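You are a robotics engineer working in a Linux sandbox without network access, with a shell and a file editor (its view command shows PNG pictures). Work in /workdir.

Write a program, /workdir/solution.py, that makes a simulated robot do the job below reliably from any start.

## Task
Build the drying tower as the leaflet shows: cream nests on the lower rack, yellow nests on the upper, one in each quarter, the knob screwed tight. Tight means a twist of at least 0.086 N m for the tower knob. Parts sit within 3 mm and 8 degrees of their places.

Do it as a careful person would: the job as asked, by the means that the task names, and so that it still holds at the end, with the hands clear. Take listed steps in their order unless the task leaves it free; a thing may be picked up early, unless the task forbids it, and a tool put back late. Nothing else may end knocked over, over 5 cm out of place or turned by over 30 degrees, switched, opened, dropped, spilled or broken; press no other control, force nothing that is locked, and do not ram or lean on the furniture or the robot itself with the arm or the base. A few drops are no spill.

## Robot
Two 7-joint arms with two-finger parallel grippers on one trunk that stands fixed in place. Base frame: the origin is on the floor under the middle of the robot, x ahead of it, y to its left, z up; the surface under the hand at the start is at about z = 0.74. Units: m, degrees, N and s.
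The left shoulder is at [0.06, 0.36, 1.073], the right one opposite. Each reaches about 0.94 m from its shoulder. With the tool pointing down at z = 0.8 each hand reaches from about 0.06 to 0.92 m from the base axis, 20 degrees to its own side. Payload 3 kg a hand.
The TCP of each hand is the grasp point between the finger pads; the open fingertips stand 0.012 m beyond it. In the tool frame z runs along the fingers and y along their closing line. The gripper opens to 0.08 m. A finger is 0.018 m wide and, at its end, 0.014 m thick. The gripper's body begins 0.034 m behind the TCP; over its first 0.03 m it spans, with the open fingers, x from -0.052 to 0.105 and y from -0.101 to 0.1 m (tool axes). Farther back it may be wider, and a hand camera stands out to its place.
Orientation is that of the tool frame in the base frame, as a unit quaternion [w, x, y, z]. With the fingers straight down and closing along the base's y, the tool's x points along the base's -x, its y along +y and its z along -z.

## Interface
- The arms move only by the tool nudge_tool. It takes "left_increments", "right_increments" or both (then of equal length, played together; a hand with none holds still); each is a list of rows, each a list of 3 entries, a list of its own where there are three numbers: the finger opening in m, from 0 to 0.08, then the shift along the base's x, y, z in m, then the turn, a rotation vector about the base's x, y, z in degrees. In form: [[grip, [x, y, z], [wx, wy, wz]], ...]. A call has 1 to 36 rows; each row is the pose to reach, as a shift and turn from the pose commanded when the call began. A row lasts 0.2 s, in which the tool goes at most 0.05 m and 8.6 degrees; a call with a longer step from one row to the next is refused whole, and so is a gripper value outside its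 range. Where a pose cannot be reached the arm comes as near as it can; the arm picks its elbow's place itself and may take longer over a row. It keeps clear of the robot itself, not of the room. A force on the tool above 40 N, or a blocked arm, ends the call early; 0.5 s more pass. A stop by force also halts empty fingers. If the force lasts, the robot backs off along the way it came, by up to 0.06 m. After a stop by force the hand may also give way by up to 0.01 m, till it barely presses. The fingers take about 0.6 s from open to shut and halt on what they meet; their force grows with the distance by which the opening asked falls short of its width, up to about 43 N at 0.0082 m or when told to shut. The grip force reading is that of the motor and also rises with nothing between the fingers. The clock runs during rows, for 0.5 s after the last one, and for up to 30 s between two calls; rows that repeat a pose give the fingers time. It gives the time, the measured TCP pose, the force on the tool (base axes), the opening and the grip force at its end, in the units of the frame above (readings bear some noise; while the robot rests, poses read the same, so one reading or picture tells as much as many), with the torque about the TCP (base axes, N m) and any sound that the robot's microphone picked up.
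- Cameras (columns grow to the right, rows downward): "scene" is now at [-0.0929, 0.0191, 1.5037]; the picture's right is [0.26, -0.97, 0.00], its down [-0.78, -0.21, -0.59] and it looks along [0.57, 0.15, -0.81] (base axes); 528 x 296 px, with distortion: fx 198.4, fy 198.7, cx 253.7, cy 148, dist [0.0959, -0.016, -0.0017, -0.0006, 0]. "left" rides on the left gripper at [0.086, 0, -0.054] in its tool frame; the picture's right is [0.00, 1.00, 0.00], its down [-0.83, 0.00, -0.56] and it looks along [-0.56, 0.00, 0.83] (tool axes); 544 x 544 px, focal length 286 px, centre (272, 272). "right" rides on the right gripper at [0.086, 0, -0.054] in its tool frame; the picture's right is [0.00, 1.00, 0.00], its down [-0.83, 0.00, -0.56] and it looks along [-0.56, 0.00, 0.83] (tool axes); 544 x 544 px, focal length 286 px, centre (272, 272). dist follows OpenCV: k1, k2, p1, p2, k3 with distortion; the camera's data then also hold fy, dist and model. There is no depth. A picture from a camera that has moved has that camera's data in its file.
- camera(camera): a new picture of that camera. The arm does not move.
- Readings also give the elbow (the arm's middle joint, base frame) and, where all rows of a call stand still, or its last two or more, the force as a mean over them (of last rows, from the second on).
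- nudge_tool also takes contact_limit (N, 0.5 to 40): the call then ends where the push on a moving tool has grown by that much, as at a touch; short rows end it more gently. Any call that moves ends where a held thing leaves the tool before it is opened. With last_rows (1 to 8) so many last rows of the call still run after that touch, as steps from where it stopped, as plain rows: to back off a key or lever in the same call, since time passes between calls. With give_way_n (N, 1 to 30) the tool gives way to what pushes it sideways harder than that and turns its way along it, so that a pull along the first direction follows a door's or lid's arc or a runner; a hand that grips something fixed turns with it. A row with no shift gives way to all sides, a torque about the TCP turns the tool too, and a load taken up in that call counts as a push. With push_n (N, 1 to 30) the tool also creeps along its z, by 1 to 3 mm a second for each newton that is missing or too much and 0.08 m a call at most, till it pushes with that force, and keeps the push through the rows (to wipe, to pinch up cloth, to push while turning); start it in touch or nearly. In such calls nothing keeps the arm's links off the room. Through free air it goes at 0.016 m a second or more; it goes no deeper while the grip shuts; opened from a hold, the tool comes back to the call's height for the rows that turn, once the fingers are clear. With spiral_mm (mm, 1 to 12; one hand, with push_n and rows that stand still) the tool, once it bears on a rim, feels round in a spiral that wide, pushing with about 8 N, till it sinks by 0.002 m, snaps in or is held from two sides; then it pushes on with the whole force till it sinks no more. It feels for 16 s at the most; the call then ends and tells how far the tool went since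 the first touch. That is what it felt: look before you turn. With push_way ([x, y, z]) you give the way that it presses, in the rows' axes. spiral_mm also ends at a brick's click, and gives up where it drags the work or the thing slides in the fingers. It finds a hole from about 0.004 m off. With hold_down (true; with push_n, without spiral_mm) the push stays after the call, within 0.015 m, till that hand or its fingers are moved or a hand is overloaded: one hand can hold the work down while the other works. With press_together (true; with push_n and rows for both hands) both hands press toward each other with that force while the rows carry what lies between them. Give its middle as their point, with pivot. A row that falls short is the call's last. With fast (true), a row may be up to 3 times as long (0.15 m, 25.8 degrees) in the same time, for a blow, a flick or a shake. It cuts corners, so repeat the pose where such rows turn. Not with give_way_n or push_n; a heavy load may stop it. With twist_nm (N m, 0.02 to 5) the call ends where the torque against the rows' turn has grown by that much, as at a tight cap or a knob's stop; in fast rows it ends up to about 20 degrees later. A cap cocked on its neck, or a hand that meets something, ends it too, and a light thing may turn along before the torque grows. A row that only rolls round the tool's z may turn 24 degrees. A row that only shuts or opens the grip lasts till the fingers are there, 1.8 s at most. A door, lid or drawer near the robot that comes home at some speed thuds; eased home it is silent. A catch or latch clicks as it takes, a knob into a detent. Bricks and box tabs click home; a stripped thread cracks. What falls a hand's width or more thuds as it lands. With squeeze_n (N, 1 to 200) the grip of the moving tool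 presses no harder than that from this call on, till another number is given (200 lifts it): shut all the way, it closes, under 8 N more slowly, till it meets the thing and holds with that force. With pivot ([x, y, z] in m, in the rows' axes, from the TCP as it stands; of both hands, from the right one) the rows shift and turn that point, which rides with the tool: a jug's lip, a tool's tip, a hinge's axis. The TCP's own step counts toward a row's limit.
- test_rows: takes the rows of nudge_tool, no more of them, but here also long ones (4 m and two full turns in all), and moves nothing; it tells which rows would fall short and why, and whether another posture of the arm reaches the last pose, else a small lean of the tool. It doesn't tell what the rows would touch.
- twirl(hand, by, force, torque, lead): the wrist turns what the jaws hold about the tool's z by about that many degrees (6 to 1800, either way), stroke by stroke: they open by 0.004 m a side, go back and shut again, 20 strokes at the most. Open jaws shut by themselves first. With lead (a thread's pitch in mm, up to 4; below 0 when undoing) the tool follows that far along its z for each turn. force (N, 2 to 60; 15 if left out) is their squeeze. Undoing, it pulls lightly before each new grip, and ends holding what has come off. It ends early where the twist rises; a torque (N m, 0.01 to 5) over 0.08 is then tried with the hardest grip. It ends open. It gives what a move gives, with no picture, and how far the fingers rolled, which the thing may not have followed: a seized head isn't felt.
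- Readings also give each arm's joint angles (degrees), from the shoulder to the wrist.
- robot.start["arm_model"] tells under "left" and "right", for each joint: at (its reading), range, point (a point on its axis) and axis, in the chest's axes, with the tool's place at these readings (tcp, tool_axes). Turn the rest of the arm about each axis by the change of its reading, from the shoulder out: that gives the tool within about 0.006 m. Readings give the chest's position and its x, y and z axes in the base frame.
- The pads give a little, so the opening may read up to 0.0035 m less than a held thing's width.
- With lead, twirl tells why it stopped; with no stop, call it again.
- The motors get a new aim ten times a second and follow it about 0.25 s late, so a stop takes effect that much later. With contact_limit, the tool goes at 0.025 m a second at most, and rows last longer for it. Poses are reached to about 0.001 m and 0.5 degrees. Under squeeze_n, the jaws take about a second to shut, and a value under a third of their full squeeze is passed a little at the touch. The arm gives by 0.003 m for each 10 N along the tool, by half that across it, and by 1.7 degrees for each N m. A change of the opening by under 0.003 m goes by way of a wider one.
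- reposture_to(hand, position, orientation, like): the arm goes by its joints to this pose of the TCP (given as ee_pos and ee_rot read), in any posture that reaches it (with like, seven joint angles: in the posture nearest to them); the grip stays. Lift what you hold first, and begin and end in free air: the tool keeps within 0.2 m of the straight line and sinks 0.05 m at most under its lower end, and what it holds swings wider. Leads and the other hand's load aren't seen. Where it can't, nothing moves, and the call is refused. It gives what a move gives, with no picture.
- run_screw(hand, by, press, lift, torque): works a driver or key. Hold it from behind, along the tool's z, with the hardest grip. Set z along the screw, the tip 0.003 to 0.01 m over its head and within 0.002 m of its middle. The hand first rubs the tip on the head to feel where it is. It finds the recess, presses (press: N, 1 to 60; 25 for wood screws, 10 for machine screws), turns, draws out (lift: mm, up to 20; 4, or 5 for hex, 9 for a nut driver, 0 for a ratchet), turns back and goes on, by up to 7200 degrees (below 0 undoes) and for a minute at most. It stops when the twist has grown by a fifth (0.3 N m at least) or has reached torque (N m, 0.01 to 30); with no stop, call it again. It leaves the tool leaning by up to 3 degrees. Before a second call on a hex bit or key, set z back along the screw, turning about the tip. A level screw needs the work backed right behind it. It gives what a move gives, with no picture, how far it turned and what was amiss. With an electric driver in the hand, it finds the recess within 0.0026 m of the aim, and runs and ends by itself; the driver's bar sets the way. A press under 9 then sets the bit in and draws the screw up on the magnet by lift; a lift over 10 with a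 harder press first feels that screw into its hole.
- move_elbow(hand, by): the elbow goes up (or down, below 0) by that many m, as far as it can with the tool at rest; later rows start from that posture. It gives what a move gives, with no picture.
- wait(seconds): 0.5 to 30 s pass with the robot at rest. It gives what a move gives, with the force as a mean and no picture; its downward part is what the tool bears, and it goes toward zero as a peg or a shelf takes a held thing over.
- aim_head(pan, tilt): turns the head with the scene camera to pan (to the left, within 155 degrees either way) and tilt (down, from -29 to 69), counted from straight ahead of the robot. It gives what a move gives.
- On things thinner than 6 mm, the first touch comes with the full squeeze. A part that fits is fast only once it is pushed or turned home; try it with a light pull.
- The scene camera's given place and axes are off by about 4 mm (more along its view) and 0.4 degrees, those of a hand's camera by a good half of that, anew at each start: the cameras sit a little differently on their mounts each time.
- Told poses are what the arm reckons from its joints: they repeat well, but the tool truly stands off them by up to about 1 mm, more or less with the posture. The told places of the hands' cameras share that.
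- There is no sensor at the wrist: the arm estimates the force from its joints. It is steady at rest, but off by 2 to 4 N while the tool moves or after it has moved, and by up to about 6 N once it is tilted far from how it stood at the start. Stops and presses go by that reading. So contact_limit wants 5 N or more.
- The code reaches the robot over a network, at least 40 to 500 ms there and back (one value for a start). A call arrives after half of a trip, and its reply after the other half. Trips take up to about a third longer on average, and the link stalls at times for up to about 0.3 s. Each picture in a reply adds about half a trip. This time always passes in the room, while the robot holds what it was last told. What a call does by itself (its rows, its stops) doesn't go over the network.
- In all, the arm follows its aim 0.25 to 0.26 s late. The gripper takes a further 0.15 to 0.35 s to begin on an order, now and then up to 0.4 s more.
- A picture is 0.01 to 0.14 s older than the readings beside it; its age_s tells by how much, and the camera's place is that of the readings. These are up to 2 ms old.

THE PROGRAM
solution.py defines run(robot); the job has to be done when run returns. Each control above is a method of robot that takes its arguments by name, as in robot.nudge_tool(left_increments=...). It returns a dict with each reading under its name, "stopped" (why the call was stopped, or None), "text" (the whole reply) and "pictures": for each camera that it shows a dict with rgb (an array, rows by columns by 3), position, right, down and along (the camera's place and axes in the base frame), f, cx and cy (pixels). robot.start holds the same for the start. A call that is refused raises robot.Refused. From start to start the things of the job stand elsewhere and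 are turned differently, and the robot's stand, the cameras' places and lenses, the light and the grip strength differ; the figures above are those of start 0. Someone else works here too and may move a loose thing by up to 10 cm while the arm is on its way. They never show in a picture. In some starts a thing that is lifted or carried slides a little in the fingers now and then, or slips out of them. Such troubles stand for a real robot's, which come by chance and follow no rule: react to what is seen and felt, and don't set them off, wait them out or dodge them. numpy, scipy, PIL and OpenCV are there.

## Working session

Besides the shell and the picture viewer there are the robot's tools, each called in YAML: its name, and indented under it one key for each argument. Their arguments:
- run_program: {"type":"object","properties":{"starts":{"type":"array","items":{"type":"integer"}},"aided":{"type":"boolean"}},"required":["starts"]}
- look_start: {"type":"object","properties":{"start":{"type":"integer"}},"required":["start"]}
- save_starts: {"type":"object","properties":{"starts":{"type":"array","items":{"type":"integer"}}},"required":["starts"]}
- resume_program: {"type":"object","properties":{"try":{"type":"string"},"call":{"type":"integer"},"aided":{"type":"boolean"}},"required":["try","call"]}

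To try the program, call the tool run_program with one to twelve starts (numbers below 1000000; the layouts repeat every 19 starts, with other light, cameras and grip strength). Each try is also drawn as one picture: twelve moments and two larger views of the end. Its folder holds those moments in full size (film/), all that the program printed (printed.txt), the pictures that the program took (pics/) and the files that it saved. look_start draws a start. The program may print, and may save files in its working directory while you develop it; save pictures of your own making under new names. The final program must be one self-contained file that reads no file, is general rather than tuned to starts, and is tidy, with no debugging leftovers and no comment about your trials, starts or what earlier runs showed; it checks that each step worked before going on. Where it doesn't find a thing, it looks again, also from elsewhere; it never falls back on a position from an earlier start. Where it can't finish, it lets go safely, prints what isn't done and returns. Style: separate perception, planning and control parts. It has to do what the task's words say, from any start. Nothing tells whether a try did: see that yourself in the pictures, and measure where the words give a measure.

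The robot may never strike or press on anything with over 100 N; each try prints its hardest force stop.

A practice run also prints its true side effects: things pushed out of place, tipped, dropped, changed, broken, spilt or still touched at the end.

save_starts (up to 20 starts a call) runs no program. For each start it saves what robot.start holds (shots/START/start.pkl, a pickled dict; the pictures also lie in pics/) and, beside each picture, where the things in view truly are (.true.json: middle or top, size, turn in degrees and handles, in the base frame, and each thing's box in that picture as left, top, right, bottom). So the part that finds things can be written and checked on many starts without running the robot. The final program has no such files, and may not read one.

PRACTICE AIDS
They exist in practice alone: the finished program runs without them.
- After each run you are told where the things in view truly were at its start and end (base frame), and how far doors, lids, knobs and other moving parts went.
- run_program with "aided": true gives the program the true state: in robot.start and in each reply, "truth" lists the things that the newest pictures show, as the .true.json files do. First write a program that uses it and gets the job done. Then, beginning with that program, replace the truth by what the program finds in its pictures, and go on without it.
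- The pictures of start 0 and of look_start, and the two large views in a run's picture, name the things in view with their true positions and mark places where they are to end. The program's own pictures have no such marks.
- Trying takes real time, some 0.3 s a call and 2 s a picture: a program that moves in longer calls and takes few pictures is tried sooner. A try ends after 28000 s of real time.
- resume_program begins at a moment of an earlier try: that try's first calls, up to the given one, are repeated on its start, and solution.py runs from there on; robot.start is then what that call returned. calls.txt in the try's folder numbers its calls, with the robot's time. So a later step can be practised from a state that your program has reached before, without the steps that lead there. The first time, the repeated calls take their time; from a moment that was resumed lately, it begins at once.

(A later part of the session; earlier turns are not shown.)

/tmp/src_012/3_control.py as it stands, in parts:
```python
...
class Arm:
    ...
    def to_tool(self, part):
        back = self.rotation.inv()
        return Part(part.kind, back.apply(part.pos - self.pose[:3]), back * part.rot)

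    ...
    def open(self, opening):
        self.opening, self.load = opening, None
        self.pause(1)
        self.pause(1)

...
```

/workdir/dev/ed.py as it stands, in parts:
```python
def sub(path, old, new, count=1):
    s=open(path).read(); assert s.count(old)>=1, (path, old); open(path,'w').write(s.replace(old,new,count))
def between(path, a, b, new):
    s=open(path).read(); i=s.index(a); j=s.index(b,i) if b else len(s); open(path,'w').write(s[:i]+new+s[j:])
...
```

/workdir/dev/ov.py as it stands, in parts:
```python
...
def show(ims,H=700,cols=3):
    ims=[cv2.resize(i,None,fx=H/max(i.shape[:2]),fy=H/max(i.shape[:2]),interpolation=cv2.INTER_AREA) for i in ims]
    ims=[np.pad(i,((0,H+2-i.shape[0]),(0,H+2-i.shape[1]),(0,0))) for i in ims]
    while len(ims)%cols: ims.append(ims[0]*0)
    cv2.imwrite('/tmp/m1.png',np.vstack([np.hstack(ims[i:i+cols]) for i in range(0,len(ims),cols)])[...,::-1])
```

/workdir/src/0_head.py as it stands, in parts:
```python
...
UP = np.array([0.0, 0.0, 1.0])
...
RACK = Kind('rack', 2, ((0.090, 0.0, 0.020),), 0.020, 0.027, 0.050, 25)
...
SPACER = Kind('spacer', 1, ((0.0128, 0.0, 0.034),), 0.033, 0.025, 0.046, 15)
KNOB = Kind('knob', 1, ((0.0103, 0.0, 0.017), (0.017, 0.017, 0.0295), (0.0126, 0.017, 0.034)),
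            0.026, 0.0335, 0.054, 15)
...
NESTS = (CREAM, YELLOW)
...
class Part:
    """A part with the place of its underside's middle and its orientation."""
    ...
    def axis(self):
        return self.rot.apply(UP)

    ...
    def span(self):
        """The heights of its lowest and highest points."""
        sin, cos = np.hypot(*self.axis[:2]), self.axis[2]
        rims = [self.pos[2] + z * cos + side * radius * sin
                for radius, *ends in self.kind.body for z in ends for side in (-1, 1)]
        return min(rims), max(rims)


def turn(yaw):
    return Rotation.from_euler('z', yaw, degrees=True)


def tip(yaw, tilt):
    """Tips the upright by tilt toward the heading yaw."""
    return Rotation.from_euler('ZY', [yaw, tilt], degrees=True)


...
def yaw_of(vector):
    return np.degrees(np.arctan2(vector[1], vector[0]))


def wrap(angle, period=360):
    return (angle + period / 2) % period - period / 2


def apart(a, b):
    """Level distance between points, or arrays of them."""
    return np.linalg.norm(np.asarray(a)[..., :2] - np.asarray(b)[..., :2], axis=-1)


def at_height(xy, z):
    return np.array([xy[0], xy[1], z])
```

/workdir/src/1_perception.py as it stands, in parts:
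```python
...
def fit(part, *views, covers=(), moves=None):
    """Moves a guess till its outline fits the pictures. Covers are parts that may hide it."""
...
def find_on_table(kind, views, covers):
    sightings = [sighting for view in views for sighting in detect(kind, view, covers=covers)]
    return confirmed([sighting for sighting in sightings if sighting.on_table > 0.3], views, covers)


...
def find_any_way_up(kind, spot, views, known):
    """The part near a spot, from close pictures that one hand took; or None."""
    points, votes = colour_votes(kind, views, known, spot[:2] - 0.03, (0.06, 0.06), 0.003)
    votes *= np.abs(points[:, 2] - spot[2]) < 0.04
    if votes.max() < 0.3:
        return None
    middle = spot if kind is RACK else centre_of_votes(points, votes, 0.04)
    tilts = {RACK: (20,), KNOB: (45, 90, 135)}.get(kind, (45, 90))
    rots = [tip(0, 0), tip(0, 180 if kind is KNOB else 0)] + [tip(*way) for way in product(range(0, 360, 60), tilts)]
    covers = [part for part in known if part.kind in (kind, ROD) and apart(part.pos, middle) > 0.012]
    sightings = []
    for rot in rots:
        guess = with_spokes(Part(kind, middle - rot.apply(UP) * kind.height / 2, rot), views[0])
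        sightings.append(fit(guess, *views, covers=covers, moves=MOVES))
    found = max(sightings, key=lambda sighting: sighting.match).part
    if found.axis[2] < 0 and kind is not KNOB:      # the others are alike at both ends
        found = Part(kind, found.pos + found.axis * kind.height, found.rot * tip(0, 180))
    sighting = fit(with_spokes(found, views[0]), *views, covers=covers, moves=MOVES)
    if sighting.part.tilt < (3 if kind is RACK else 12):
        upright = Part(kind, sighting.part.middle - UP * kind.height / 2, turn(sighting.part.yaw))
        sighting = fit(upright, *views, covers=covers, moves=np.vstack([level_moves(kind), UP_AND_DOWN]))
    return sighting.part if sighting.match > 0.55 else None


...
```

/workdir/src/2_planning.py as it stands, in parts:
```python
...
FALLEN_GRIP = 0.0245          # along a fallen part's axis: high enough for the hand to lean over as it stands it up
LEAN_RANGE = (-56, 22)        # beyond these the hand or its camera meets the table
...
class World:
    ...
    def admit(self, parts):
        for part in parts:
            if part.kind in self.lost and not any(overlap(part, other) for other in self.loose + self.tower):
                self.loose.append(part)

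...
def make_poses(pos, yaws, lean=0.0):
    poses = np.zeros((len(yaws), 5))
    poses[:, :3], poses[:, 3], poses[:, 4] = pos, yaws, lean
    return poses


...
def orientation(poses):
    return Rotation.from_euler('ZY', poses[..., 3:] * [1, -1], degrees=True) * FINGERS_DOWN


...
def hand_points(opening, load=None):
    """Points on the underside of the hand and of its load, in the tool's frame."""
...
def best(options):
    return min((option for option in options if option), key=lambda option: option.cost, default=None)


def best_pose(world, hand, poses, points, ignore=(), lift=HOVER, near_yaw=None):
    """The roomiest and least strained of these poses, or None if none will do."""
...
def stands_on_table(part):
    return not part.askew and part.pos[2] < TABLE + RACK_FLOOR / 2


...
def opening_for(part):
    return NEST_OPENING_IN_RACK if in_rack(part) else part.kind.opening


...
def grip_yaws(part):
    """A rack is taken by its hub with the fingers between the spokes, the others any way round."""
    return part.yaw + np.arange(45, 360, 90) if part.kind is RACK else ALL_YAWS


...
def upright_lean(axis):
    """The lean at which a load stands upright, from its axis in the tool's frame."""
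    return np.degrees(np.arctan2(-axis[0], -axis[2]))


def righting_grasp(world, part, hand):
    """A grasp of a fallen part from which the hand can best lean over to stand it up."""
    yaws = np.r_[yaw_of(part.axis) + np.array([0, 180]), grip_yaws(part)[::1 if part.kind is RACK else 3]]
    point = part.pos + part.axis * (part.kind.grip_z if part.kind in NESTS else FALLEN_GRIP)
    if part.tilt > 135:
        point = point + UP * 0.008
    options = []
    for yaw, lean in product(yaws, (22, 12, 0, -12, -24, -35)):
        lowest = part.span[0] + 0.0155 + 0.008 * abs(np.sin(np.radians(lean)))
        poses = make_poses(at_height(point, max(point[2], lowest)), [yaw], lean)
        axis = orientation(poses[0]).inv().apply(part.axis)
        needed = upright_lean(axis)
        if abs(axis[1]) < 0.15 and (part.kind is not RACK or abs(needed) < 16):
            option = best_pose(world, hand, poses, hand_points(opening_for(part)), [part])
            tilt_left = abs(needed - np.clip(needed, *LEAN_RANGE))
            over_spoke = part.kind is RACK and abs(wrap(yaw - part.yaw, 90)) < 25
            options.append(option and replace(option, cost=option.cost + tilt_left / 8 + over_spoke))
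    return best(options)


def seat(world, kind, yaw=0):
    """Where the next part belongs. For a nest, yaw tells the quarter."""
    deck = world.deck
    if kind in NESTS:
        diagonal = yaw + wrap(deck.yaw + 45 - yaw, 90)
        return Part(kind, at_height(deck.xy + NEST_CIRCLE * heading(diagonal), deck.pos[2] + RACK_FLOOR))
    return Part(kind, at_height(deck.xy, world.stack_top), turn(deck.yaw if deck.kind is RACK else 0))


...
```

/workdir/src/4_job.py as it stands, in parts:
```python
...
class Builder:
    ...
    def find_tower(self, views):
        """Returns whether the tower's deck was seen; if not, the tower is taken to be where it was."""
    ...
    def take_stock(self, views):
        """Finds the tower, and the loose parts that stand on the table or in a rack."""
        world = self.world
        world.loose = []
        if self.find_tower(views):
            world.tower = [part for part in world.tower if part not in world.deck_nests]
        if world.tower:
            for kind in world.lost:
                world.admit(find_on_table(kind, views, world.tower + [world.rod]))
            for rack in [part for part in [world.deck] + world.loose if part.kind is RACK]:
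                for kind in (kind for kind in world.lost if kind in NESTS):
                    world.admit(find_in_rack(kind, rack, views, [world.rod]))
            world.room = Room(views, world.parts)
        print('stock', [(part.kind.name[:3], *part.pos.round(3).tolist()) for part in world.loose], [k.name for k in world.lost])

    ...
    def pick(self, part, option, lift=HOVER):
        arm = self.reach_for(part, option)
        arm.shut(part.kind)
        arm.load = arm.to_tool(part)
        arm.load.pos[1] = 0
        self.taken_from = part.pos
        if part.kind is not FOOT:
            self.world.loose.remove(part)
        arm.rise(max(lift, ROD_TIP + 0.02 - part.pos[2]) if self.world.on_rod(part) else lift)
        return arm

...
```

```bash
cd /workdir && cat dev/mock.py dev/mockdrop.py; cut -c1-200 /tmp/m1.txt | tail -60
```

```text
"""A kinematic stand-in for the robot with flat-shaded pictures, to catch logic errors offline."""
import sys,time,traceback
exec(open('/workdir/dev/replay.py').read())
PAINT=np.array([80,120,95.])
def col(r,b,g=110): return g*np.array([np.exp(r)*PAINT[0]/PAINT[1],1,np.exp(b)*PAINT[2]/PAINT[1]])
COL={FOOT:col(.55,-.1,70),RACK:col(1.0,.6,45),CREAM:col(.26,-.03,190),YELLOW:col(.45,-1.4,170),SPACER:col(-.05,-.5,130),KNOB:col(1.3,0,50),ROD:col(.42,.25,120),'wood':col(.55,-.1,80)}
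rng0=np.random.default_rng(0); TEX=cv2.GaussianBlur(rng0.normal(size=(1000,1200)).astype(np.float32),(0,0),1.5); TEX/=TEX.std()
def hit(part,o,d,r,z0,z1):
    A=part.rot.as_matrix(); o=(o-part.pos)@A; d=d@A
    a=(d[:,:2]**2).sum(1)+1e-12; b=d[:,:2]@o[:2]; c=o[:2]@o[:2]-r*r; D=b*b-a*c; q=np.sqrt(np.maximum(D,0))
    dz=np.where(abs(d[:,2])<1e-9,1e-9,d[:,2]); u,v=(z0-o[2])/dz,(z1-o[2])/dz
    t0=np.maximum((-b-q)/a,np.minimum(u,v)); t1=np.minimum((-b+q)/a,np.maximum(u,v))
    return np.where((D>0)&(t1>t0)&(t0>0),t0,np.inf),o,d
class Mock:
    class Refused(Exception): pass
    def __init__(s,start,seed=0,hook=None):
        st=pickle.load(open(f'/workdir/shots/{start}/start.pkl','rb')); s.rng=np.random.default_rng(seed); s.hook=hook
        T={}
        for f in glob.glob(f'/workdir/shots/{start}/pics/*.true.json'):
            j=json.load(open(f))
            for t in (j if isinstance(j,list) else j['things']): T[(t['name'],*np.round(t['centre'],2))]=t
        s.parts=true_parts(T.values())
        for p in s.parts: p.pos[2]=TABLE
        s.p={h:np.array(st[h+'_ee_pos']) for h in SIDE}; s.r={h:FINGERS_DOWN for h in SIDE}; s.w={h:.08 for h in SIDE}; s.yaw={h:0. for h in SIDE}
        s.held={h:None for h in SIDE}; s.t=0; s.n=0; s.start=s.reply(); s.turns=0
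    @property
    def foot(s): return next(p for p in s.parts if p.kind is FOOT)
    def reply(s,stopped=None):
        r={'time_s':s.t,'stopped':stopped,'text':'','pictures':{}}; s.n+=1
        for h in SIDE:
            y=yaw_of(s.r[h].as_matrix()[:,1])-90; s.yaw[h]+=wrap(y-s.yaw[h])
            r.update({h+'_ee_pos':s.p[h].tolist(),h+'_ee_rot':np.roll(s.r[h].as_quat(),1).tolist(),h+'_grip_width':s.w[h],h+'_force':[0,0,0],
                      h+'_joint angles':easy_joints(h,np.r_[s.p[h],s.yaw[h],0]).tolist()})
        return r
    def floor(s,p):
        z=TABLE
        for q in s.parts:
            if q is p or any(q is (x and x[0]) for x in s.held.values()) or q.pos[2]>p.pos[2]+.006: continue
            d=apart(p.pos,q.pos)
            if d<.006 and q.kind not in NESTS: z=max(z,q.pos[2]+q.kind.height)
            elif q.kind is RACK and d<RACK_INSIDE: z=max(z,q.pos[2]+RACK_FLOOR)
        return z
    def drop(s,h):
        p=s.held[h][0]; s.held[h]=None; mid=p.pos+p.rot.apply(UP)*p.kind.height/2; ax=p.rot.apply(UP)
        if p.kind is FOOT: p.pos[2]=TABLE; return
        if p.tilt<25: p.rot=turn(p.yaw); p.pos=at_height(mid,p.pos[2]); p.pos[2]=s.floor(p)
        elif p.tilt>150: p.rot=turn(p.yaw)*Rotation.from_rotvec([np.pi,0,0]); p.pos=at_height(mid,TABLE+p.kind.height)
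        else: s.lay(p,mid,yaw_of(ax))
        if apart(p.pos,s.foot.pos)<.006:
            p.pos[:2]=s.foot.xy
            if p.kind is KNOB: p.pos[2]=ROD_TIP-.007; s.turns=0
        elif p.kind in NESTS: p.pos[:2]+=s.rng.normal(size=2)*.0007
    def lay(s,p,xy,yaw,base=TABLE):
        p.rot=turn(yaw)*Rotation.from_rotvec([0,np.pi/2,0]); p.pos=at_height(xy,base+p.kind.radius)-p.rot.apply(UP)*p.kind.height/2
    def nudge_tool(s,left_increments=None,right_increments=None,contact_limit=None,**k):
        h='left' if left_increments else 'right'; rows=left_increments or right_increments
        assert 1<=len(rows)<=36
        p0,r0=s.p[h].copy(),s.r[h]; pp,pr=np.zeros(3),Rotation.identity()
        for g,d,w in rows:
            R=Rotation.from_rotvec(w,degrees=True)
            if np.linalg.norm(d-pp)>.0501 or np.degrees((R*pr.inv()).magnitude())>8.61 or not 0<=g<=.08: raise s.Refused('row steps farther')
            pp,pr=np.array(d),R
        for g,d,w in rows:
            s.t+=.2; s.p[h]=p0+d; s.r[h]=Rotation.from_rotvec(w,degrees=True)*r0; s.yaw[h]+=wrap(yaw_of(s.r[h].as_matrix()[:,1])-90-s.yaw[h])
            if s.held[h] and g>0: s.drop(h)
            if g==0 and not s.held[h]:
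                c=[(np.linalg.norm(p.pos+p.rot.apply(UP)*(p.kind.grip_z if p.tilt<30 else p.kind.height/2)-s.p[h]),i) for i,p in enumerate(s.parts)]; dd,i=min(c)
                if dd<.02 and s.w[h]>.01:
                    p=s.parts[i]; b=s.r[h].inv(); rel=b.apply(p.pos-s.p[h]); rel[1]=0; s.held[h]=(p,rel,b*p.rot); s.w[h]=p.kind.width
                else: s.w[h]=0
            elif g>0: s.w[h]=g
            if s.held[h]:
                p,rel,rr=s.held[h]; p.pos=s.p[h]+s.r[h].apply(rel); p.rot=s.r[h]*rr
                if s.hook and s.hook(s,h,p): s.w[h]=0; return s.reply('the held thing left the tool')
        s.t+=.7; return s.reply()
    def reposture_to(s,hand,position,orientation,like):
        s.p[hand]=np.array(position); s.r[hand]=Rotation.from_quat(np.roll(orientation,-1)); s.t+=4
        s.yaw[hand]=bearing(hand,s.p[hand])+SIDE[hand]*like[6]; return s.reply()
    def test_rows(s,**k): return {'text':'all rows are reached','stopped':None}
    def twirl(s,hand,by,force,torque=None,lead=None):
        if s.held[hand]: s.drop(hand)
        k=next(p for p in s.parts if p.kind is KNOB); s.turns+=1; s.t+=60; s.w[hand]=.042
        if apart(k.pos,s.foot.pos)<.006 and s.turns>=3: k.pos[2]=s.floor(k); return s.reply('the twist at the wrist rose to the torque asked for')
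        return s.reply('turned as much as was asked')
    def camera(s,camera):
        h=camera; A=s.r[h].as_matrix(); o=s.p[h]+A@[.086,0,-.054]; al=np.array([-.56,0,.83]); al/=np.linalg.norm(al)
        ax=np.array([A@[0,1,0],A@[-al[2],0,al[0]],A@al]); px=np.indices((544,544))[::-1].reshape(2,-1).T
        d=np.c_[(px-271.5)/286,np.ones(len(px))]@ax; t=np.where(d[:,2]<-1e-3,(TABLE-o[2])/np.minimum(d[:,2],-1e-3),9); q=o+d*t[:,None]
        on=(q[:,0]>.22)&(q[:,0]<.98)&(q[:,1]>-.42)&(q[:,1]<1.)
        tex=cv2.remap(TEX,((q[:,1]+.5)*750).astype(np.float32).reshape(544,544),(q[:,0]*750).astype(np.float32).reshape(544,544),cv2.INTER_LINEAR).ravel()
        im=np.where(on[:,None],PAINT*(1+.06*tex[:,None]),col(.62,-.05,50))
        for p in s.parts+[Part(ROD,s.foot.pos)]:
            m=p.pos+p.rot.apply(UP)*p.kind.height/2-o; rr=np.hypot(p.kind.radius,p.kind.height/2)
            idx=np.flatnonzero((d@m)**2>(m@m-rr*rr)*(d*d).sum(1))
            if not len(idx): continue
            def put(tt,c):
                k=tt<t[idx]; t[idx[k]]=tt[k]; im[idx[k]]=c
            if p.kind is RACK:
                tt,oo,dd=hit(p,o,d[idx],.09,0,.02); X=lambda z:oo+dd*((z-oo[2])/dd[:,2])[:,None]
                lo,hi,sp=X(RACK_FLOOR),X(.02),X(SPOKE_TOP); inside=(np.hypot(*hi[:,:2].T)<RACK_INSIDE)
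                mesh=inside&(np.hypot(*lo[:,:2].T)<RACK_INSIDE)&(np.maximum(np.minimum(lo,sp),-np.maximum(lo,sp))[:,:2].min(1)>SPOKE_HALF_WIDTH)
                tf=(RACK_FLOOR-oo[2])/dd[:,2]; put(np.where(mesh,tf,np.inf),COL[RACK]); put(np.where(mesh,np.inf,np.where(inside,tf,tt)),COL['wood'])
                put(hit(p,o,d[idx],HUB_RADIUS,0,.02)[0],COL['wood'])
            else:
                for cyl in p.kind.body: put(hit(p,o,d[idx],*cyl)[0],COL[p.kind])
        rgb=np.clip(im.reshape(544,544,3),0,255).astype(np.uint8); s.last=rgb; s.t+=.5
        return dict(s.reply(),pictures={h:dict(rgb=rgb,position=o,right=ax[0],down=ax[1],along=ax[2],f=286,cx=272,cy=272)})
    def verdict(s):
        f=s.foot; R=sorted((p for p in s.parts if p.kind is RACK),key=lambda p:p.pos[2]); e=[]
        for p in s.parts:
            if p.kind in NESTS:
                r=R[p.kind is YELLOW]; a=yaw_of(p.xy-f.xy); a+=wrap(r.yaw+45-a,90); e.append(np.linalg.norm(p.pos-at_height(f.xy+NEST_CIRCLE*heading(a),r.pos[2]+RACK_FLOOR))*1000)
        return 'nests max %.1f'%max(e),[(p.kind.name[:3],round(float(p.pos[2]),3)) for p in s.parts if p.kind not in NESTS and apart(p.pos,f.pos)<.003]
def calibrate(views): views[0].lens.paint=measure_paint(views); return 0
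def go(start,hook=None,quiet=('   in hand','stock','seated','The cream nest lies','The yellow nest lies'),setup=None):
    global print
    M=Mock(start,hook=hook); t0=time.time()
    if setup: setup(M)
    def print(*a):
        if not str(a[0]).startswith(quiet): builtins.print('  [%d %.0fs]'%(M.n,M.t),*a,flush=True)
    try: run(M)
    except Exception: traceback.print_exc()
    builtins.print(start,len(M.parts),M.verdict(),'%.0fs'%(time.time()-t0),flush=True); return M
if __name__=='__main__':
    for a in sys.argv[1:]: go(int(a))
"""mockdrop.py start:kind:how ... : the first such part that is carried falls."""
exec(open('/workdir/dev/mock.py').read().split("if __name__")[0])
for a in sys.argv[1:]:
    st,w,how=a.split(':'); kind={k.name.split()[0]:k for k in KINDS}[w]; done=[]; rng=np.random.default_rng(int(st))
    def hook(M,h,p):
        d=apart(p.pos,M.foot.pos)
        if done or p.kind is not kind or p.pos[2]<.78: return False
        if how in('deck','rod') and d>(.003 if how=='rod' else .06): return False
        if how=='rod' and p.pos[2]>ROD_TIP-.004: return False
        done.append(1)
        if how in('rod','flat'): M.drop(h); return True
        M.held[h]=None
        if how=='lie': M.lay(p,p.pos,rng.uniform(0,360))
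        if how=='deck': M.lay(p,p.pos,rng.uniform(0,360),max(q.pos[2] for q in M.parts if q.kind is RACK)+.0205)
        if how=='inv': p.rot=tip(0,180); p.pos=at_height(p.pos,TABLE+p.kind.height)
        if how=='tilt': p.rot=tip(rng.uniform(0,360),20)*turn(33); p.pos[2]+=TABLE-p.span[0]
        builtins.print('   DROP',p.middle.round(4),p.axis.round(2)); return True
    builtins.print('==',a); go(int(st),hook,quiet=('   in hand','stock','seated','A cream nest lies','A yellow nest lies','The rack went','The spacer went','The knob went'))
== 0:spacer:lie
   DROP [0.485  0.209  0.7528] [-0.65 -0.76  0.  ]
  [140 249s] Trouble: the spacer slipped out of the fingers.
  [157 285s] fallen spacer [0.485 0.209 0.754] (array([0.485 , 0.209 , 0.7528]), array([-0.65, -0.76,  0.  ]))
  [157 285s] Moving a spacer aside.
  [171 306s] Trouble: the spacer does not stand where it was set down.
  [186 340s] fallen spacer [0.547 0.276 0.758] (array([0.5468, 0.2752, 0.7528]), array([0.86, 0.5 , 0.  ]))
  [186 340s] Moving a spacer aside.
  [228 417s] Trouble: the spacer is not seated.
  [290 553s] Trouble: no spacer can be reached.
  [353 693s] Trouble: no spacer can be reached.
  [416 833s] Trouble: no spacer can be reached.
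  [419 843s] Not done: spacer, rack, yellow nest, yellow nest, yellow nest, yellow nest, knob.
0 13 ('nests max 335.2', [('foo', 0.74), ('rac', 0.764), ('spa', 0.774)]) 135s
== 3:knob:inv
   DROP [0.502 0.148 0.757] [ 0.  0. -1.]
  [280 493s] Trouble: the knob slipped out of the fingers.
  [335 770s] Trouble: the knob is not screwed home.
  [402 922s] Trouble: no knob can be reached.
  [471 1078s] Trouble: no knob can be reached.
  [540 1235s] Trouble: no knob can be reached.
  [609 1391s] Trouble: no knob can be reached.
  [612 1400s] Not done: knob.
3 13 ('nests max 1.1', [('foo', 0.74), ('rac', 0.818), ('rac', 0.764), ('spa', 0.784), ('kno', 0.838)]) 125s
== 7:rack:tilt
   DROP [0.6506 0.1396 0.7802] [-0.24 -0.24  0.94]
  [42 83s] Trouble: the rack slipped out of the fingers.
  [60 119s] fallen rack [0.601 0.111 0.848] (array([0.6505, 0.1396, 0.7806]), array([-0.24, -0.24,  0.94]))
  [60 119s] Moving a rack aside.
  [349 792s] The tower is built and its knob is tight.
7 13 ('nests max 1.1', [('foo', 0.74), ('rac', 0.818), ('rac', 0.764), ('spa', 0.784), ('kno', 0.838)]) 43s
```

```bash
cd /workdir && ls; ls runs 2>/dev/null | head -80; grep -l -i "slipped\|left the tool" -r --include=log.txt --include=printed.txt . | head -30
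```

```text
dev
pics
runs
shots
solution.py
src
start0
002_start0
003_start0
004_start0
005_start0
006_start0
007_start10
007_start15
007_start23
007_start27
007_start33
007_start5
008_start0
009_start0
009_start10
009_start5
010_start0
010_start1
010_start10
010_start14
010_start15
010_start8
011_start8
012_start1
012_start11
012_start12
012_start13
012_start16
012_start17
012_start18
012_start2
012_start3
012_start6
012_start7
012_start9
./runs/011_start8/log.txt
./runs/010_start15/log.txt
./runs/012_start1/log.txt
./runs/010_start14/log.txt
./runs/010_start0/log.txt
./runs/010_start8/log.txt
./runs/009_start10/log.txt
```

```bash
cd /workdir && cat dev/wrap.py dev/mk.sh dev/ed.py dev/replay.py dev/show.py dev/trace.py
```

```text
# ---------------- development wrapper ----------------
import pickle as _pk, builtins as _b, time as _t, traceback as _tb
_LOG = []; _STATE = {'t': 0, 'n': 0}
def print(*a):
    with open('log.txt', 'a') as f: _b.print('[%d %.0fs]' % (_STATE['n'], _STATE['t']), *a, file=f)
class _Rec:
    def __init__(s, robot): s._r = robot; s.start = robot.start; s.Refused = robot.Refused; s._keep('start', {}, robot.start)
    def _keep(s, name, kw, r):
        q = {k: v for k, v in r.items() if k != 'pictures'}
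        q['pictures'] = {c: {k: v for k, v in p.items() if k != 'rgb'} for c, p in (r.get('pictures') or {}).items()}
        _LOG.append((name, kw, q)); _STATE['n'] = len(_LOG) - 1; _STATE['t'] = r.get('time_s', _STATE['t'])
        if r.get('stopped') and 'as much as was asked' not in r['stopped']: print('STOPPED', name, r['stopped'])
    def __getattr__(s, name):
        def call(**kw):
            r = getattr(s._r, name)(**kw); s._keep(name, kw, r); return r
        return call
_run = run
def run(robot):
    t0 = _t.process_time()
    try: _run(_Rec(robot))
    except Exception: print(_tb.format_exc())
    finally: _pk.dump(_LOG, open('calls.pkl', 'wb'))
    L = open('log.txt').read().splitlines()
    _b.print('troubles', sum('Trouble:' in l for l in L), '|', L[-1][:150], '| cpu %.0f' % (_t.process_time() - t0))
#!/bin/bash
cd /workdir; cat src/[0-4]_*.py > solution.py; [ "$1" = dev ] && cat dev/wrap.py $2 >> solution.py; python3 -c "import solution" && wc -l solution.py
def sub(path, old, new, count=1):
    s=open(path).read(); assert s.count(old)>=1, (path, old); open(path,'w').write(s.replace(old,new,count))
def between(path, a, b, new):
    s=open(path).read(); i=s.index(a); j=s.index(b,i) if b else len(s); open(path,'w').write(s[:i]+new+s[j:])
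H,V,P,C,J=('/workdir/src/'+n for n in ('0_head.py','1_perception.py','2_planning.py','3_control.py','4_job.py'))
"""Offline replay: R = Replay(folder); feeds recorded replies to the current source."""
import pickle,glob,json,cv2,numpy as np,sys,builtins
SRC=''.join(open(f).read() for f in sorted(glob.glob('/workdir/src/[0-4]_*.py')))
exec(compile(SRC,'solution_src','exec'))
class End(BaseException): pass
class Replay:
    class Refused(Exception): pass
    def __init__(s,folder,upto=10**9):
        s.folder=folder; s.L=pickle.load(open(folder+'/calls.pkl','rb')); s.i=0; s.upto=upto
        files=[f for f in sorted(glob.glob(folder+'/pics/*.png'),key=lambda f:int(f.split('/')[-1].split('_')[0])) if not f.split('/')[-1].startswith('000_')]
        cams=[i for i,c in enumerate(s.L) if c[0]=='camera']
        s.pic=dict(zip(cams,files)); s.start=s.L[0][2]
    def reply(s,i):
        r=dict(s.L[i][2])
        if i in s.pic:
            (c,p),=r['pictures'].items(); r['pictures']={c:dict(p,rgb=cv2.imread(s.pic[i])[...,::-1].copy())}
        return r
    def last_move(s,i):
        while 'time_s' not in s.L[i][2] or 'left_ee_pos' not in s.L[i][2]: i-=1
        return s.L[i][2]
    def view(s,i,lenses):
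        r=s.reply(i); (c,p),=r['pictures'].items(); m=s.last_move(i)
        v=View(p,lenses[c],np.array(m[c+'_ee_pos']),m[c+'_grip_width']); v.truth=r.get('truth'); v.rgb=p['rgb']; v.hand=c; v.call=i; v.reading=m; return v
    def lenses(s):
        try: return {h:Lens(*x) for h,x in pickle.load(open(s.folder+'/lens.pkl','rb')).items()}
        except FileNotFoundError: pass
        L={'left':Lens(),'right':Lens()}; V=[s.view(i,L) for i in sorted(s.pic)[:12]]
        for h in L: calibrate([v for v in V[4:]+V[:4] if v.hand==h])
        pickle.dump({h:(l.mount,l.paint) for h,l in L.items()},open(s.folder+'/lens.pkl','wb')); return L
    def __getattr__(s,name):
        def call(**kw):
            s.i+=1
            if s.i>=len(s.L) or s.i>s.upto or s.L[s.i][0]!=name: builtins.print('END at',s.i,name); raise End
            return s.reply(s.i)
        return call
def kind_of(n):
    for k,w in((CREAM,'cream st'),(YELLOW,'yellow st'),(SPACER,'bamboo spacer'),(KNOB,'tower knob'),(FOOT,'tower foot'),(RACK,'pink mesh')):
        if w in n: return k
def true_parts(truth):
    out=[]
    for t in truth or []:
        k=kind_of(t['name'])
        if k: c=np.array(t['centre']); out.append(Part(k,c-UP*(0.0555 if k is FOOT else k.height/2),turn(t['yaw'])))
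    return out
def outline(im,part,view,col,sc=1):
    px=np.indices(view.clear.shape)[::-1].reshape(2,-1).T
    m=(off_colour(part,view,view.rays(px))<0).reshape(view.clear.shape).astype(np.uint8)
    for c in cv2.findContours(m,cv2.RETR_LIST,cv2.CHAIN_APPROX_NONE)[0]: cv2.polylines(im,[(c*sc+sc//2).astype(np.int32)],True,col,1)
"""show.py OUT word run:call ... : picture, shade of the kind, and fitted outline from the true place."""
import sys
exec(open('/workdir/dev/replay.py').read())
KN={k.name.split()[0]:k for k in KINDS}
rows=[]
for a in sys.argv[2:]:
    f,c,w=a.split(':'); c=int(c); kind=KN[w]; R=Replay('/workdir/runs/'+f); L=R.lenses(); c=max(j for j in R.pic if j<=c); v=R.view(c,L); T=true_parts(v.truth)
    if not [t for t in T if t.kind is kind]: print(a,'no truth'); t=None
    else: t=min((t for t in T if t.kind is kind),key=lambda t:np.linalg.norm(t.pos-v.tcp))
    im=v.rgb[...,::-1].copy(); sh=np.repeat((v.shade(kind)*255).astype(np.uint8)[...,None],3,2); txt=f'{a[4:]} {v.hand}'
    if t:
        rod=[Part(ROD,at_height(q.pos,TABLE)) for q in T if q.kind is FOOT and apart(q.pos,t.pos)>.01]
        s=fit(t,v,rod); outline(sh,s.part,v,(0,0,255)); txt+=' m%.2f s%.2f'%(s.match,s.seen)
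        print(a,v.hand,v.tcp,'true',t.pos.round(3),'err',((s.part.pos-t.pos)*1000).round(1),'m%.2f s%.2f'%(s.match,s.seen),'paint',v.lens.paint.round(2))
    cv2.putText(im,txt,(3,18),0,.6,(0,255,255),2); rows.append(np.vstack([im,sh]))
im=np.hstack(rows); k=min(1,1800/im.shape[1]); cv2.imwrite(sys.argv[1],cv2.resize(im,None,fx=k,fy=k,interpolation=cv2.INTER_AREA))
import sys
exec(open('/workdir/dev/replay.py').read())
R=Replay('runs/'+sys.argv[1]); a,b=int(sys.argv[2]),int(sys.argv[3]); word=sys.argv[4] if len(sys.argv)>4 else None
for i in range(a,min(b+1,len(R.L))):
    n,kw,r=R.L[i]
    h=kw.get('camera') or kw.get('hand') or ('left' if 'left_increments' in kw else 'right')
    m=R.last_move(i); tcp=np.array(m[h+'_ee_pos']); rot=Rotation.from_quat(np.roll(m[h+'_ee_rot'],-1))
    s=f"{i} {n[:5]} {h[0]} "
    if n!='camera': s+=f"{tcp} yaw {yaw_of(rot.as_matrix()[:,1])-90:.1f} w {m[h+'_grip_width']:.4f} ff {m[h+'_finger_force']} F {m[h+'_force']} rows {len(kw.get(h+'_increments',[]))} {[(k,v) for k,v in kw.items() if 'incr' not in k]} {(r['stopped'] or '')[:60]}"
    elif word:
        T=[t for t in r.get('truth',[]) if word in t['name']]
        if T:
            t=min(T,key=lambda t:np.linalg.norm(t['centre']-tcp)); s+=f"    truth {t['centre']} yaw {t['yaw']} tilt {t['tilt']} size {t['size']} in tool {(rot.inv().apply(t['centre']-tcp)*1000).round(1)}"
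    print(s)
```

```bash
cd /workdir && grep -H -i "slipped\|left the tool" runs/*/log.txt | cut -c1-220; cat runs/012_start7/log.txt | cut -c1-250 | head -70; ls runs/012_start7
```

```text
runs/009_start10/log.txt:[335 693s] STOPPED nudge_tool stopped in row 19 (right hand): the held thing left the tool; the commanded pose is now the measured one
runs/009_start10/log.txt:[336 694s] Trouble: the cream nest slipped out of the fingers.
runs/010_start0/log.txt:[142 285s] STOPPED nudge_tool stopped in row 1 (left hand): the held thing left the tool; the commanded pose is now the measured one
runs/010_start14/log.txt:[172 336s] STOPPED nudge_tool stopped in row 17 (left hand): the held thing left the tool; the commanded pose is now the measured one
runs/010_start14/log.txt:[173 337s] Trouble: the spacer slipped out of the fingers.
runs/010_start15/log.txt:[101 207s] STOPPED nudge_tool stopped in row 1 (right hand): the held thing left the tool; the commanded pose is now the measured one
runs/010_start15/log.txt:[205 368s] STOPPED nudge_tool stopped in row 6 (right hand): the held thing left the tool; the commanded pose is now the measured one
runs/010_start15/log.txt:[206 369s] Trouble: the yellow nest slipped out of the fingers.
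runs/010_start8/log.txt:[191 360s] STOPPED nudge_tool stopped in row 8 (left hand): the held thing left the tool; the commanded pose is now the measured one
runs/010_start8/log.txt:[192 362s] Trouble: the rack slipped out of the fingers.
runs/011_start8/log.txt:[60 136s] STOPPED nudge_tool stopped in row 1 (right hand): the held thing left the tool; the commanded pose is now the measured one
runs/011_start8/log.txt:[60 136s]    then 61.0 mm 1.5 N stopped in row 1 (right hand): the held thing left the tool; the commanded pose is now the measured one
runs/011_start8/log.txt:[102 192s] STOPPED nudge_tool stopped in row 1 (right hand): the held thing left the tool; the commanded pose is now the measured one
runs/011_start8/log.txt:[102 192s]    shut 47.2 mm 8.3 N stopped in row 1 (right hand): the held thing left the tool; the commanded pose is now the measured one
runs/012_start1/log.txt:[144 316s] STOPPED nudge_tool stopped in row 1 (left hand): the held thing left the tool; the commanded pose is now the measured one
[32 67s] stock [('rac', 0.417, 0.224, 0.74), ('rac', 0.653, 0.143, 0.74), ('cre', 0.691, -0.28, 0.74), ('cre', 0.507, 0.032, 0.74), ('cre', 0.529, -0.341, 0.74), ('cre', 0.462, -0.053, 0.74), ('yel', 0.439, -0.384, 0.74), ('yel', 0.503, -0.227, 0.74)
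[32 67s] Moving the foot to where both hands can work on it.
[64 154s]    in hand rack -0.2 m0.99
[66 159s] The rack went 48.2 mm down the rod.
[71 163s] seated [-0.00059048 -0.00033278  0.00015473] 0.9938057661056519
[84 188s]    in hand cream nest 1.3 m0.73
[91 198s] The cream nest lies 1.1 mm from its place.
[93 202s] The cream nest lies 1.0 mm from its place.
[105 227s]    in hand cream nest -0.0 m0.91
[113 239s] The cream nest lies 1.7 mm from its place.
[115 242s] The cream nest lies 1.6 mm from its place.
[126 260s]    in hand cream nest 0.4 m0.79
[134 271s] The cream nest lies 0.4 mm from its place.
[148 298s]    in hand cream nest -1.2 m0.92
[157 316s] The cream nest lies 0.6 mm from its place.
[170 341s]    in hand spacer -0.1 m0.96
[175 348s] The spacer went 16.5 mm down the rod.
[179 351s] seated [0.         0.         0.00051407] 0.7335671782493591
[193 380s]    in hand rack 0.3 m0.99
[196 385s] The rack went 33.5 mm down the rod.
[201 389s] seated [0.00022882 0.00049546 0.00033544] 0.9882345795631409
[211 408s]    in hand yellow nest -0.2 m0.93
[218 418s] The yellow nest lies 2.4 mm from its place.
[220 422s] The yellow nest lies 2.4 mm from its place.
[230 437s]    in hand yellow nest -1.6 m0.95
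[239 450s] The yellow nest lies 0.8 mm from its place.
[252 478s]    in hand yellow nest -1.0 m0.95
[260 489s] The yellow nest lies 1.5 mm from its place.
[264 500s] The yellow nest lies 1.3 mm from its place.
[275 520s]    in hand yellow nest 0.3 m0.84
[282 530s] The yellow nest lies 1.5 mm from its place.
[284 534s] The yellow nest lies 1.2 mm from its place.
[295 554s]    in hand yellow nest 0.0 m0.98
[303 565s] The yellow nest lies 0.8 mm from its place.
[313 582s]    in hand knob -0.8 m0.81
[316 586s] The knob went 0.5 mm down the rod.
[319 770s] STOPPED twirl the twist at the wrist rose to the torque asked for
[323 773s] seated -0.00019441205337245027 0.729001522064209 True
[324 778s] The tower is built and its knob is tight.
calls.pkl
calls.txt
film
film.png
lens.pkl
log.txt
pics
printed.txt
solution.py
```

```bash
cd /workdir && for r in 010_start14 010_start8 010_start15 009_start10; do echo == $r; grep -A8 "slipped" runs/$r/log.txt | cut -c1-330; done; python3 dev/trace.py 010_start14 164 185 spacer | cut -c1-260
```

```text
== 010_start14
[173 337s] Trouble: the spacer slipped out of the fingers.
[229 432s] stock [('rac', 0.476, 0.462, 0.74), ('yel', 0.741, 0.087, 0.74), ('yel', 0.778, -0.168, 0.74), ('yel', 0.462, 0.129, 0.74), ('yel', 0.47, -0.01, 0.74), ('kno', 0.454, 0.228, 0.74), ('cre', 0.625, 0.093, 0.768), ('cre', 0.551, 0.168, 0.768), ('cre', 0.551, 0.092, 0.768), ('cre', 0.626, 0.169, 0.768)]
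[233 472s] The cream nest lies 1.9 mm from its place.
[238 484s] The cream nest lies 0.8 mm from its place.
[240 489s] The cream nest lies 1.7 mm from its place.
[244 502s] The cream nest lies 1.5 mm from its place.
[244 502s] Trouble: no spacer can be reached.
[297 592s] stock [('rac', 0.476, 0.463, 0.74), ('yel', 0.74, 0.089, 0.74), ('yel', 0.778, -0.167, 0.74), ('yel', 0.462, 0.129, 0.74), ('yel', 0.47, -0.01, 0.74), ('kno', 0.454, 0.228, 0.74), ('cre', 0.625, 0.093, 0.768), ('cre', 0.551, 0.168, 0.768), ('cre', 0.551, 0.093, 0.768), ('cre', 0.626, 0.169, 0.768)]
[301 632s] The cream nest lies 1.9 mm from its place.
== 010_start8
[192 362s] Trouble: the rack slipped out of the fingers.
[209 388s] stock [('rac', 0.795, 0.203, 0.74), ('yel', 0.529, -0.241, 0.74), ('yel', 0.648, -0.16, 0.74), ('yel', 0.783, -0.195, 0.74), ('yel', 0.906, -0.298, 0.74), ('kno', 0.636, -0.275, 0.74), ('cre', 0.666, 0.036, 0.768), ('cre', 0.593, -0.037, 0.768), ('cre', 0.668, -0.037, 0.768), ('cre', 0.591, 0.038, 0.768)]
[213 407s] The cream nest lies 0.0 mm from its place.
[216 413s] The cream nest lies 0.7 mm from its place.
[221 426s] The cream nest lies 0.2 mm from its place.
[224 432s] The cream nest lies 1.7 mm from its place.
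[240 462s]    in hand rack [-0.1 -0.   0.1] 0.3 m0.94
[243 467s] The rack went 33.0 mm down the rod.
[248 471s] seated [0.00014505 0.00016158 0.00056218] 0.9905229806900024
== 010_start15
[206 369s] Trouble: the yellow nest slipped out of the fingers.
[262 458s] stock [('rac', 0.524, 0.42, 0.74), ('yel', 0.614, -0.045, 0.74), ('yel', 0.87, -0.155, 0.74), ('yel', 0.751, -0.135, 0.74), ('yel', 0.59, -0.134, 0.74), ('kno', 0.514, -0.15, 0.74), ('cre', 0.607, 0.109, 0.768), ('cre', 0.531, 0.033, 0.768), ('cre', 0.608, 0.035, 0.768), ('cre', 0.534, 0.11, 0.768)]
[264 492s] The cream nest lies 0.9 mm from its place.
[269 504s] The cream nest lies 1.4 mm from its place.
[274 516s] The cream nest lies 0.6 mm from its place.
[277 522s] The cream nest lies 1.5 mm from its place.
[277 522s] Moving a yellow nest aside.
[288 538s]    in hand yellow nest [ 0.   0.  -0.4] 0.0 m0.92
[308 572s]    in hand rack [-0.3 -0.  -0. ] 0.2 m0.95
== 009_start10
[336 694s] Trouble: the cream nest slipped out of the fingers.
[410 847s] Trouble: something is in the way of the cream nest.
[487 1006s] Trouble: something is in the way of the cream nest.
[565 1167s] Trouble: something is in the way of the cream nest.
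[644 1327s] Trouble: something is in the way of the cream nest.
[721 1490s] Trouble: something is in the way of the cream nest.
[800 1656s] Trouble: something is in the way of the cream nest.
[879 1822s] Trouble: something is in the way of the cream nest.
[957 1983s] Trouble: something is in the way of the cream nest.
164 nudge l [0.5895 0.1308 0.9045] yaw -39.9 w 0.0249 ff 14.9 F [-0.7, 0.3, 0.0] rows 12 [] 
165 camer l     truth [0.59, 0.13, 0.888] yaw 152.0 tilt 0 size [0.026, 0.026, 0.034] in tool [-1.  -0.4 16.5]
166 nudge l [0.6004 0.1207 0.8792] yaw -39.8 w 0.0249 ff 14.5 F [0.0, 0.6, -2.0] rows 6 [] 
167 nudge l [0.6012 0.1215 0.8792] yaw -39.8 w 0.0249 ff 14.4 F [-0.7, 0.6, -1.8] rows 3 [] 
168 nudge l [0.6002 0.1211 0.8788] yaw -40.3 w 0.0249 ff 14.6 F [0.6, -0.2, -1.7] rows 3 [] 
169 nudge l [0.6004 0.121  0.8711] yaw -40.1 w 0.0249 ff 14.4 F [-0.4, 0.1, 0.0] rows 12 [('contact_limit', 5)] stopped in row 4 (left hand): the force on the tool changed 
170 nudge l [0.6005 0.121  0.8712] yaw -40.1 w 0.0248 ff 14.6 F [-0.6, 0.3, 0.7] rows 3 [] 
171 nudge l [0.6004 0.1213 0.8941] yaw -40.2 w 0.0248 ff 14.5 F [-1.2, 1.0, -2.0] rows 4 [] 
172 nudge l [0.7122 0.2831 0.8312] yaw -119.4 w 0.0003 ff 0.1 F [-0.6, -0.2, -1.2] rows 18 [] stopped in row 17 (left hand): the held thing left the tool;
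173 nudge l [0.7123 0.2831 0.8317] yaw -119.5 w 0.0003 ff 0.1 F [-0.8, 0.4, -0.2] rows 3 [] 
174 nudge l [0.7123 0.2831 0.8317] yaw -119.5 w 0.0203 ff 0.0 F [-0.9, 0.3, -0.3] rows 1 [] 
175 nudge l [0.7123 0.2831 0.8317] yaw -119.5 w 0.0203 ff 0.1 F [-1.0, 0.5, -0.2] rows 1 [] 
176 nudge l [0.7127 0.2832 0.891 ] yaw -119.5 w 0.0203 ff 0.1 F [-1.6, 1.7, -1.3] rows 6 [] 
177 nudge l [0.4585 0.4023 1.0606] yaw -28.0 w 0.0203 ff 0.1 F [-0.1, -0.1, -0.4] rows 20 [] 
178 nudge l [0.3794 0.4402 1.0594] yaw -0.1 w 0.0203 ff 0.2 F [-1.0, 0.7, 0.1] rows 6 [] 
179 nudge l [0.3794 0.4401 1.0594] yaw -0.1 w 0.0795 ff 0.0 F [-0.9, 0.4, 0.6] rows 1 [] 
180 nudge l [0.3795 0.4401 1.0594] yaw -0.1 w 0.0795 ff 0.0 F [-0.8, 0.2, 0.7] rows 1 [] 
181 nudge l [0.3798 0.3008 1.08  ] yaw -0.1 w 0.0795 ff 0.0 F [-0.7, 0.6, -0.3] rows 6 [] 
182 camer l     truth [0.747, 0.348, 0.753] yaw 152.0 tilt 90 size [0.026, 0.026, 0.034] in tool [-368.4   47.9  325.5]
183 nudge l [0.6601 0.2996 1.0798] yaw -0.2 w 0.0795 ff 0.0 F [-1.4, -1.0, 0.1] rows 10 [] 
184 camer l     truth [0.747, 0.348, 0.753] yaw 152.0 tilt 90 size [0.026, 0.026, 0.034] in tool [-86.7  48.1 326.9]
185 nudge l [0.3798 0.4403 1.0607] yaw 0.3 w 0.0795 ff 0.1 F [-0.4, 0.2, -0.6] rows 13 [] 
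```

```bash
cd /workdir && cat > /tmp/e.py <<'EOF'
exec(open('/workdir/dev/ed.py').read())
sub(H,'''def turn(yaw):''','''def flipped(part):
    """The same body with its ends swapped."""
    return Part(part.kind, part.pos + part.axis * part.kind.height, part.rot * tip(0, 180))


def turn(yaw):''')
sub(V,'''    if found.axis[2] < 0 and kind is not KNOB:      # the others are alike at both ends
        found = Part(kind, found.pos + found.axis * kind.height, found.rot * tip(0, 180))
''','''    if found.axis[2] < 0 and kind is not KNOB:      # the others are alike at both ends
        found = flipped(found)
''')
between(P,'def righting_grasp(','def seat(','''def tilt_left(load):
    """How far a load stays from upright when the hand leans as far as it can."""
    needed = upright_lean(load.axis)
    return abs(needed - np.clip(needed, *LEAN_RANGE))


def either_end_up(part):
    return [part, flipped(part)] if part.kind not in (KNOB, RACK) and part.tilt > 45 else [part]


def righting_grasp(world, fallen, hand):
    """A grasp of a fallen part from which the hand can best lean over to stand it up."""
    kind, options = fallen.kind, []
    yaws = np.r_[yaw_of(fallen.axis) + np.array([0, 180]), grip_yaws(fallen)[::1 if kind is RACK else 3]]
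    for part, yaw, lean in product(either_end_up(fallen), yaws, (22, 12, 0, -12, -24, -35)):
        point = part.pos + part.axis * (kind.grip_z if kind in NESTS else FALLEN_GRIP) + UP * 0.008 * (part.tilt > 135)
        lowest = part.span[0] + 0.0155 + 0.008 * abs(np.sin(np.radians(lean)))
        poses = make_poses(at_height(point, max(point[2], lowest)), [yaw], lean)
        load = replace(part, rot=orientation(poses[0]).inv() * part.rot)
        if abs(load.axis[1]) < 0.15 and (kind is not RACK or abs(upright_lean(load.axis)) < 16):
            option = best_pose(world, hand, poses, hand_points(opening_for(part)), [fallen])
            over_spoke = kind is RACK and abs(wrap(yaw - part.yaw, 90)) < 25
            options.append(option and replace(option, cost=option.cost + tilt_left(load) / 8 + over_spoke))
    return best(options)


''')
sub(J,'''        arm.load = arm.to_tool(part)
''','''        arm.load = min(map(arm.to_tool, either_end_up(part)), key=tilt_left)
''')
sub(J,'''        world.loose = []
        if self.find_tower(views):''','''        stood, world.loose = [part for part in world.loose if stands_on_table(part)], []

        def surely_upright(part):
            """From high up, a spacer or knob that has fallen over looks much like one that stands."""
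            unmoved = any(old.kind is part.kind and apart(old.pos, part.pos) < 0.006 for old in stood)
            return part.kind not in (SPACER, KNOB) or world.open_room is None or unmoved

        if self.find_tower(views):''')
sub(J,"world.admit(find_on_table(kind, views, world.tower + [world.rod]))","world.admit(filter(surely_upright, find_on_table(kind, views, world.tower + [world.rod])))")
sub('/workdir/dev/mock.py',"        if p.tilt<25:","        if p.tilt>90 and p.kind is not KNOB: q=flipped(p); p.pos,p.rot=q.pos,q.rot\n        if p.tilt<25:")
sub('/workdir/dev/show.py',"fit(t,v,rod)","fit(t,v,covers=rod)")
EOF
python3 /tmp/e.py; export OMP_NUM_THREADS=1 OPENBLAS_NUM_THREADS=1
(python3 dev/mockdrop.py 0:spacer:lie 3:knob:inv 13:spacer:deck > /tmp/m1.txt 2>&1 &) ; python3 dev/mockdrop.py 2:knob:lie 4:knob:deck 5:cream:lie > /tmp/m2.txt 2>&1; sleep 30; cut -c1-200 /tmp/m1.txt /tmp/m2.txt
```

```text
== 0:spacer:lie
   DROP [0.485  0.209  0.7528] [-0.65 -0.76  0.  ]
  [140 249s] Trouble: the spacer slipped out of the fingers.
  [157 285s] fallen spacer [0.485 0.209 0.754] (array([0.485 , 0.209 , 0.7528]), array([-0.65, -0.76,  0.  ]))
  [157 285s] Moving a spacer aside.
  [174 318s] Trouble: the spacer does not stand where it was set down.
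  [189 352s] fallen spacer [0.547 0.276 0.758] (array([0.5468, 0.2753, 0.7528]), array([0.87, 0.5 , 0.  ]))
  [189 352s] Moving a spacer aside.
  [349 799s] The tower is built and its knob is tight.
0 13 ('nests max 1.6', [('foo', 0.74), ('rac', 0.818), ('rac', 0.764), ('spa', 0.784), ('kno', 0.838)]) 44s
== 3:knob:inv
   DROP [0.502 0.148 0.757] [ 0.  0. -1.]
  [280 493s] Trouble: the knob slipped out of the fingers.
  [297 528s] fallen knob [0.505 0.149 0.754] (array([0.502 , 0.1481, 0.7568]), array([-0.  ,  0.01, -1.  ]))
  [319 576s] Moving a knob aside.
  [335 608s] Trouble: the knob does not stand where it was set down.
  [350 640s] fallen knob [0.486 0.157 0.758] (array([0.4882, 0.1561, 0.7569]), array([-0.87,  0.5 ,  0.01]))
  [372 687s] Moving a knob aside.
  [443 1003s] The tower is built and its knob is tight.
3 13 ('nests max 1.1', [('foo', 0.74), ('rac', 0.818), ('rac', 0.764), ('spa', 0.784), ('kno', 0.838)]) 60s
== 13:spacer:deck
   DROP [0.4888 0.0073 0.7973] [ 0.66 -0.75  0.  ]
  [137 248s] Trouble: the spacer slipped out of the fingers.
  [155 285s] fallen spacer [0.489 0.007 0.796] (array([0.4887, 0.0072, 0.7971]), array([-0.66,  0.75,  0.  ]))
  [155 285s] Trouble: no spacer can be reached.
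  [171 318s] fallen spacer [0.489 0.007 0.796] (array([0.4888, 0.0075, 0.797 ]), array([-0.67,  0.74,  0.01]))
  [171 318s] Trouble: no spacer can be reached.
  [189 356s] fallen spacer [0.489 0.007 0.796] (array([0.4887, 0.0072, 0.7971]), array([-0.66,  0.75,  0.  ]))
  [189 356s] Trouble: no spacer can be reached.
  [205 390s] fallen spacer [0.489 0.007 0.796] (array([0.4888, 0.0075, 0.797 ]), array([-0.67,  0.74,  0.01]))
  [205 390s] Trouble: no spacer can be reached.
  [223 428s] fallen spacer [0.489 0.007 0.796] (array([0.4887, 0.0072, 0.7971]), array([-0.66,  0.75,  0.  ]))
  [223 428s] Trouble: no spacer can be reached.
  [226 437s] Not done: spacer, rack, yellow nest, yellow nest, yellow nest, yellow nest, knob.
13 13 ('nests max 271.9', [('foo', 0.74), ('rac', 0.764)]) 49s
== 2:knob:lie
  [121 221s] Bringing a cream nest nearer.
  [281 497s] Bringing a yellow nest nearer.
   DROP [ 0.461 -0.051  0.757] [-0.07  1.    0.  ]
  [322 567s] Trouble: the knob slipped out of the fingers.
  [341 606s] fallen knob [ 0.46  -0.049  0.76 ] (array([ 0.461 , -0.0511,  0.7568]), array([-0.07,  1.  , -0.01]))
  [365 662s] Moving a knob aside.
  [398 729s] fallen knob [ 0.415 -0.055  0.768] (array([ 0.4201, -0.0557,  0.7568]), array([-0.02,  1.  ,  0.01]))
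  [419 776s] Moving a knob aside.
  [488 1088s] The tower is built and its knob is tight.
2 13 ('nests max 1.1', [('foo', 0.74), ('rac', 0.764), ('rac', 0.818), ('spa', 0.784), ('kno', 0.838)]) 62s
== 4:knob:deck
  [29 65s] Moving the foot to where both hands can work on it.
   DROP [0.6017 0.0754 0.8555] [ 0.94 -0.35  0.  ]
  [291 505s] Trouble: the knob slipped out of the fingers.
  [308 538s] fallen knob [0.595 0.08  0.87 ] (array([0.6016, 0.0751, 0.8554]), array([ 0.94, -0.35, -0.01]))
  [324 576s] Trouble: the yellow nest does not lie flat in its quarter.
  [340 608s] fallen knob [0.595 0.08  0.87 ] (array([0.6022, 0.0752, 0.855 ]), array([ 0.94, -0.34, -0.  ]))
  [358 650s] Trouble: the yellow nest does not lie flat in its quarter.
  [374 682s] fallen knob [0.595 0.08  0.87 ] (array([0.6022, 0.0752, 0.855 ]), array([ 0.94, -0.34, -0.  ]))
  [392 724s] Trouble: the yellow nest does not lie flat in its quarter.
  [408 755s] fallen knob [0.595 0.08  0.87 ] (array([0.6022, 0.0752, 0.855 ]), array([ 0.94, -0.34, -0.  ]))
  [426 797s] Trouble: the yellow nest does not lie flat in its quarter.
  [442 829s] fallen knob [0.595 0.08  0.87 ] (array([0.6022, 0.0752, 0.855 ]), array([ 0.94, -0.34, -0.  ]))
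  [460 871s] Trouble: the yellow nest does not lie flat in its quarter.
  [463 879s] Not done: yellow nest, yellow nest, knob.
4 13 ('nests max 1.2', [('foo', 0.74), ('rac', 0.818), ('rac', 0.764), ('spa', 0.784)]) 83s
== 5:cream:lie
  [30 66s] Moving a yellow nest aside.
  [48 100s] Moving a spacer aside.
  [63 121s] Moving the foot to where both hands can work on it.
   DROP [ 0.516  -0.069   0.7655] [ 0.34 -0.94  0.  ]
  [111 201s] Trouble: the cream nest slipped out of the fingers.
  [130 240s] fallen cream nest [ 0.511 -0.069  0.768] (array([ 0.516 , -0.069 ,  0.7655]), array([ 0.34, -0.94,  0.  ]))
  [130 240s] Moving a cream nest aside.
  [253 462s] Moving a knob aside.
  [354 622s] Bringing a yellow nest nearer.
  [403 875s] The tower is built and its knob is tight.
5 13 ('nests max 1.6', [('foo', 0.74), ('rac', 0.764), ('rac', 0.818), ('spa', 0.784), ('kno', 0.838)]) 46s
```

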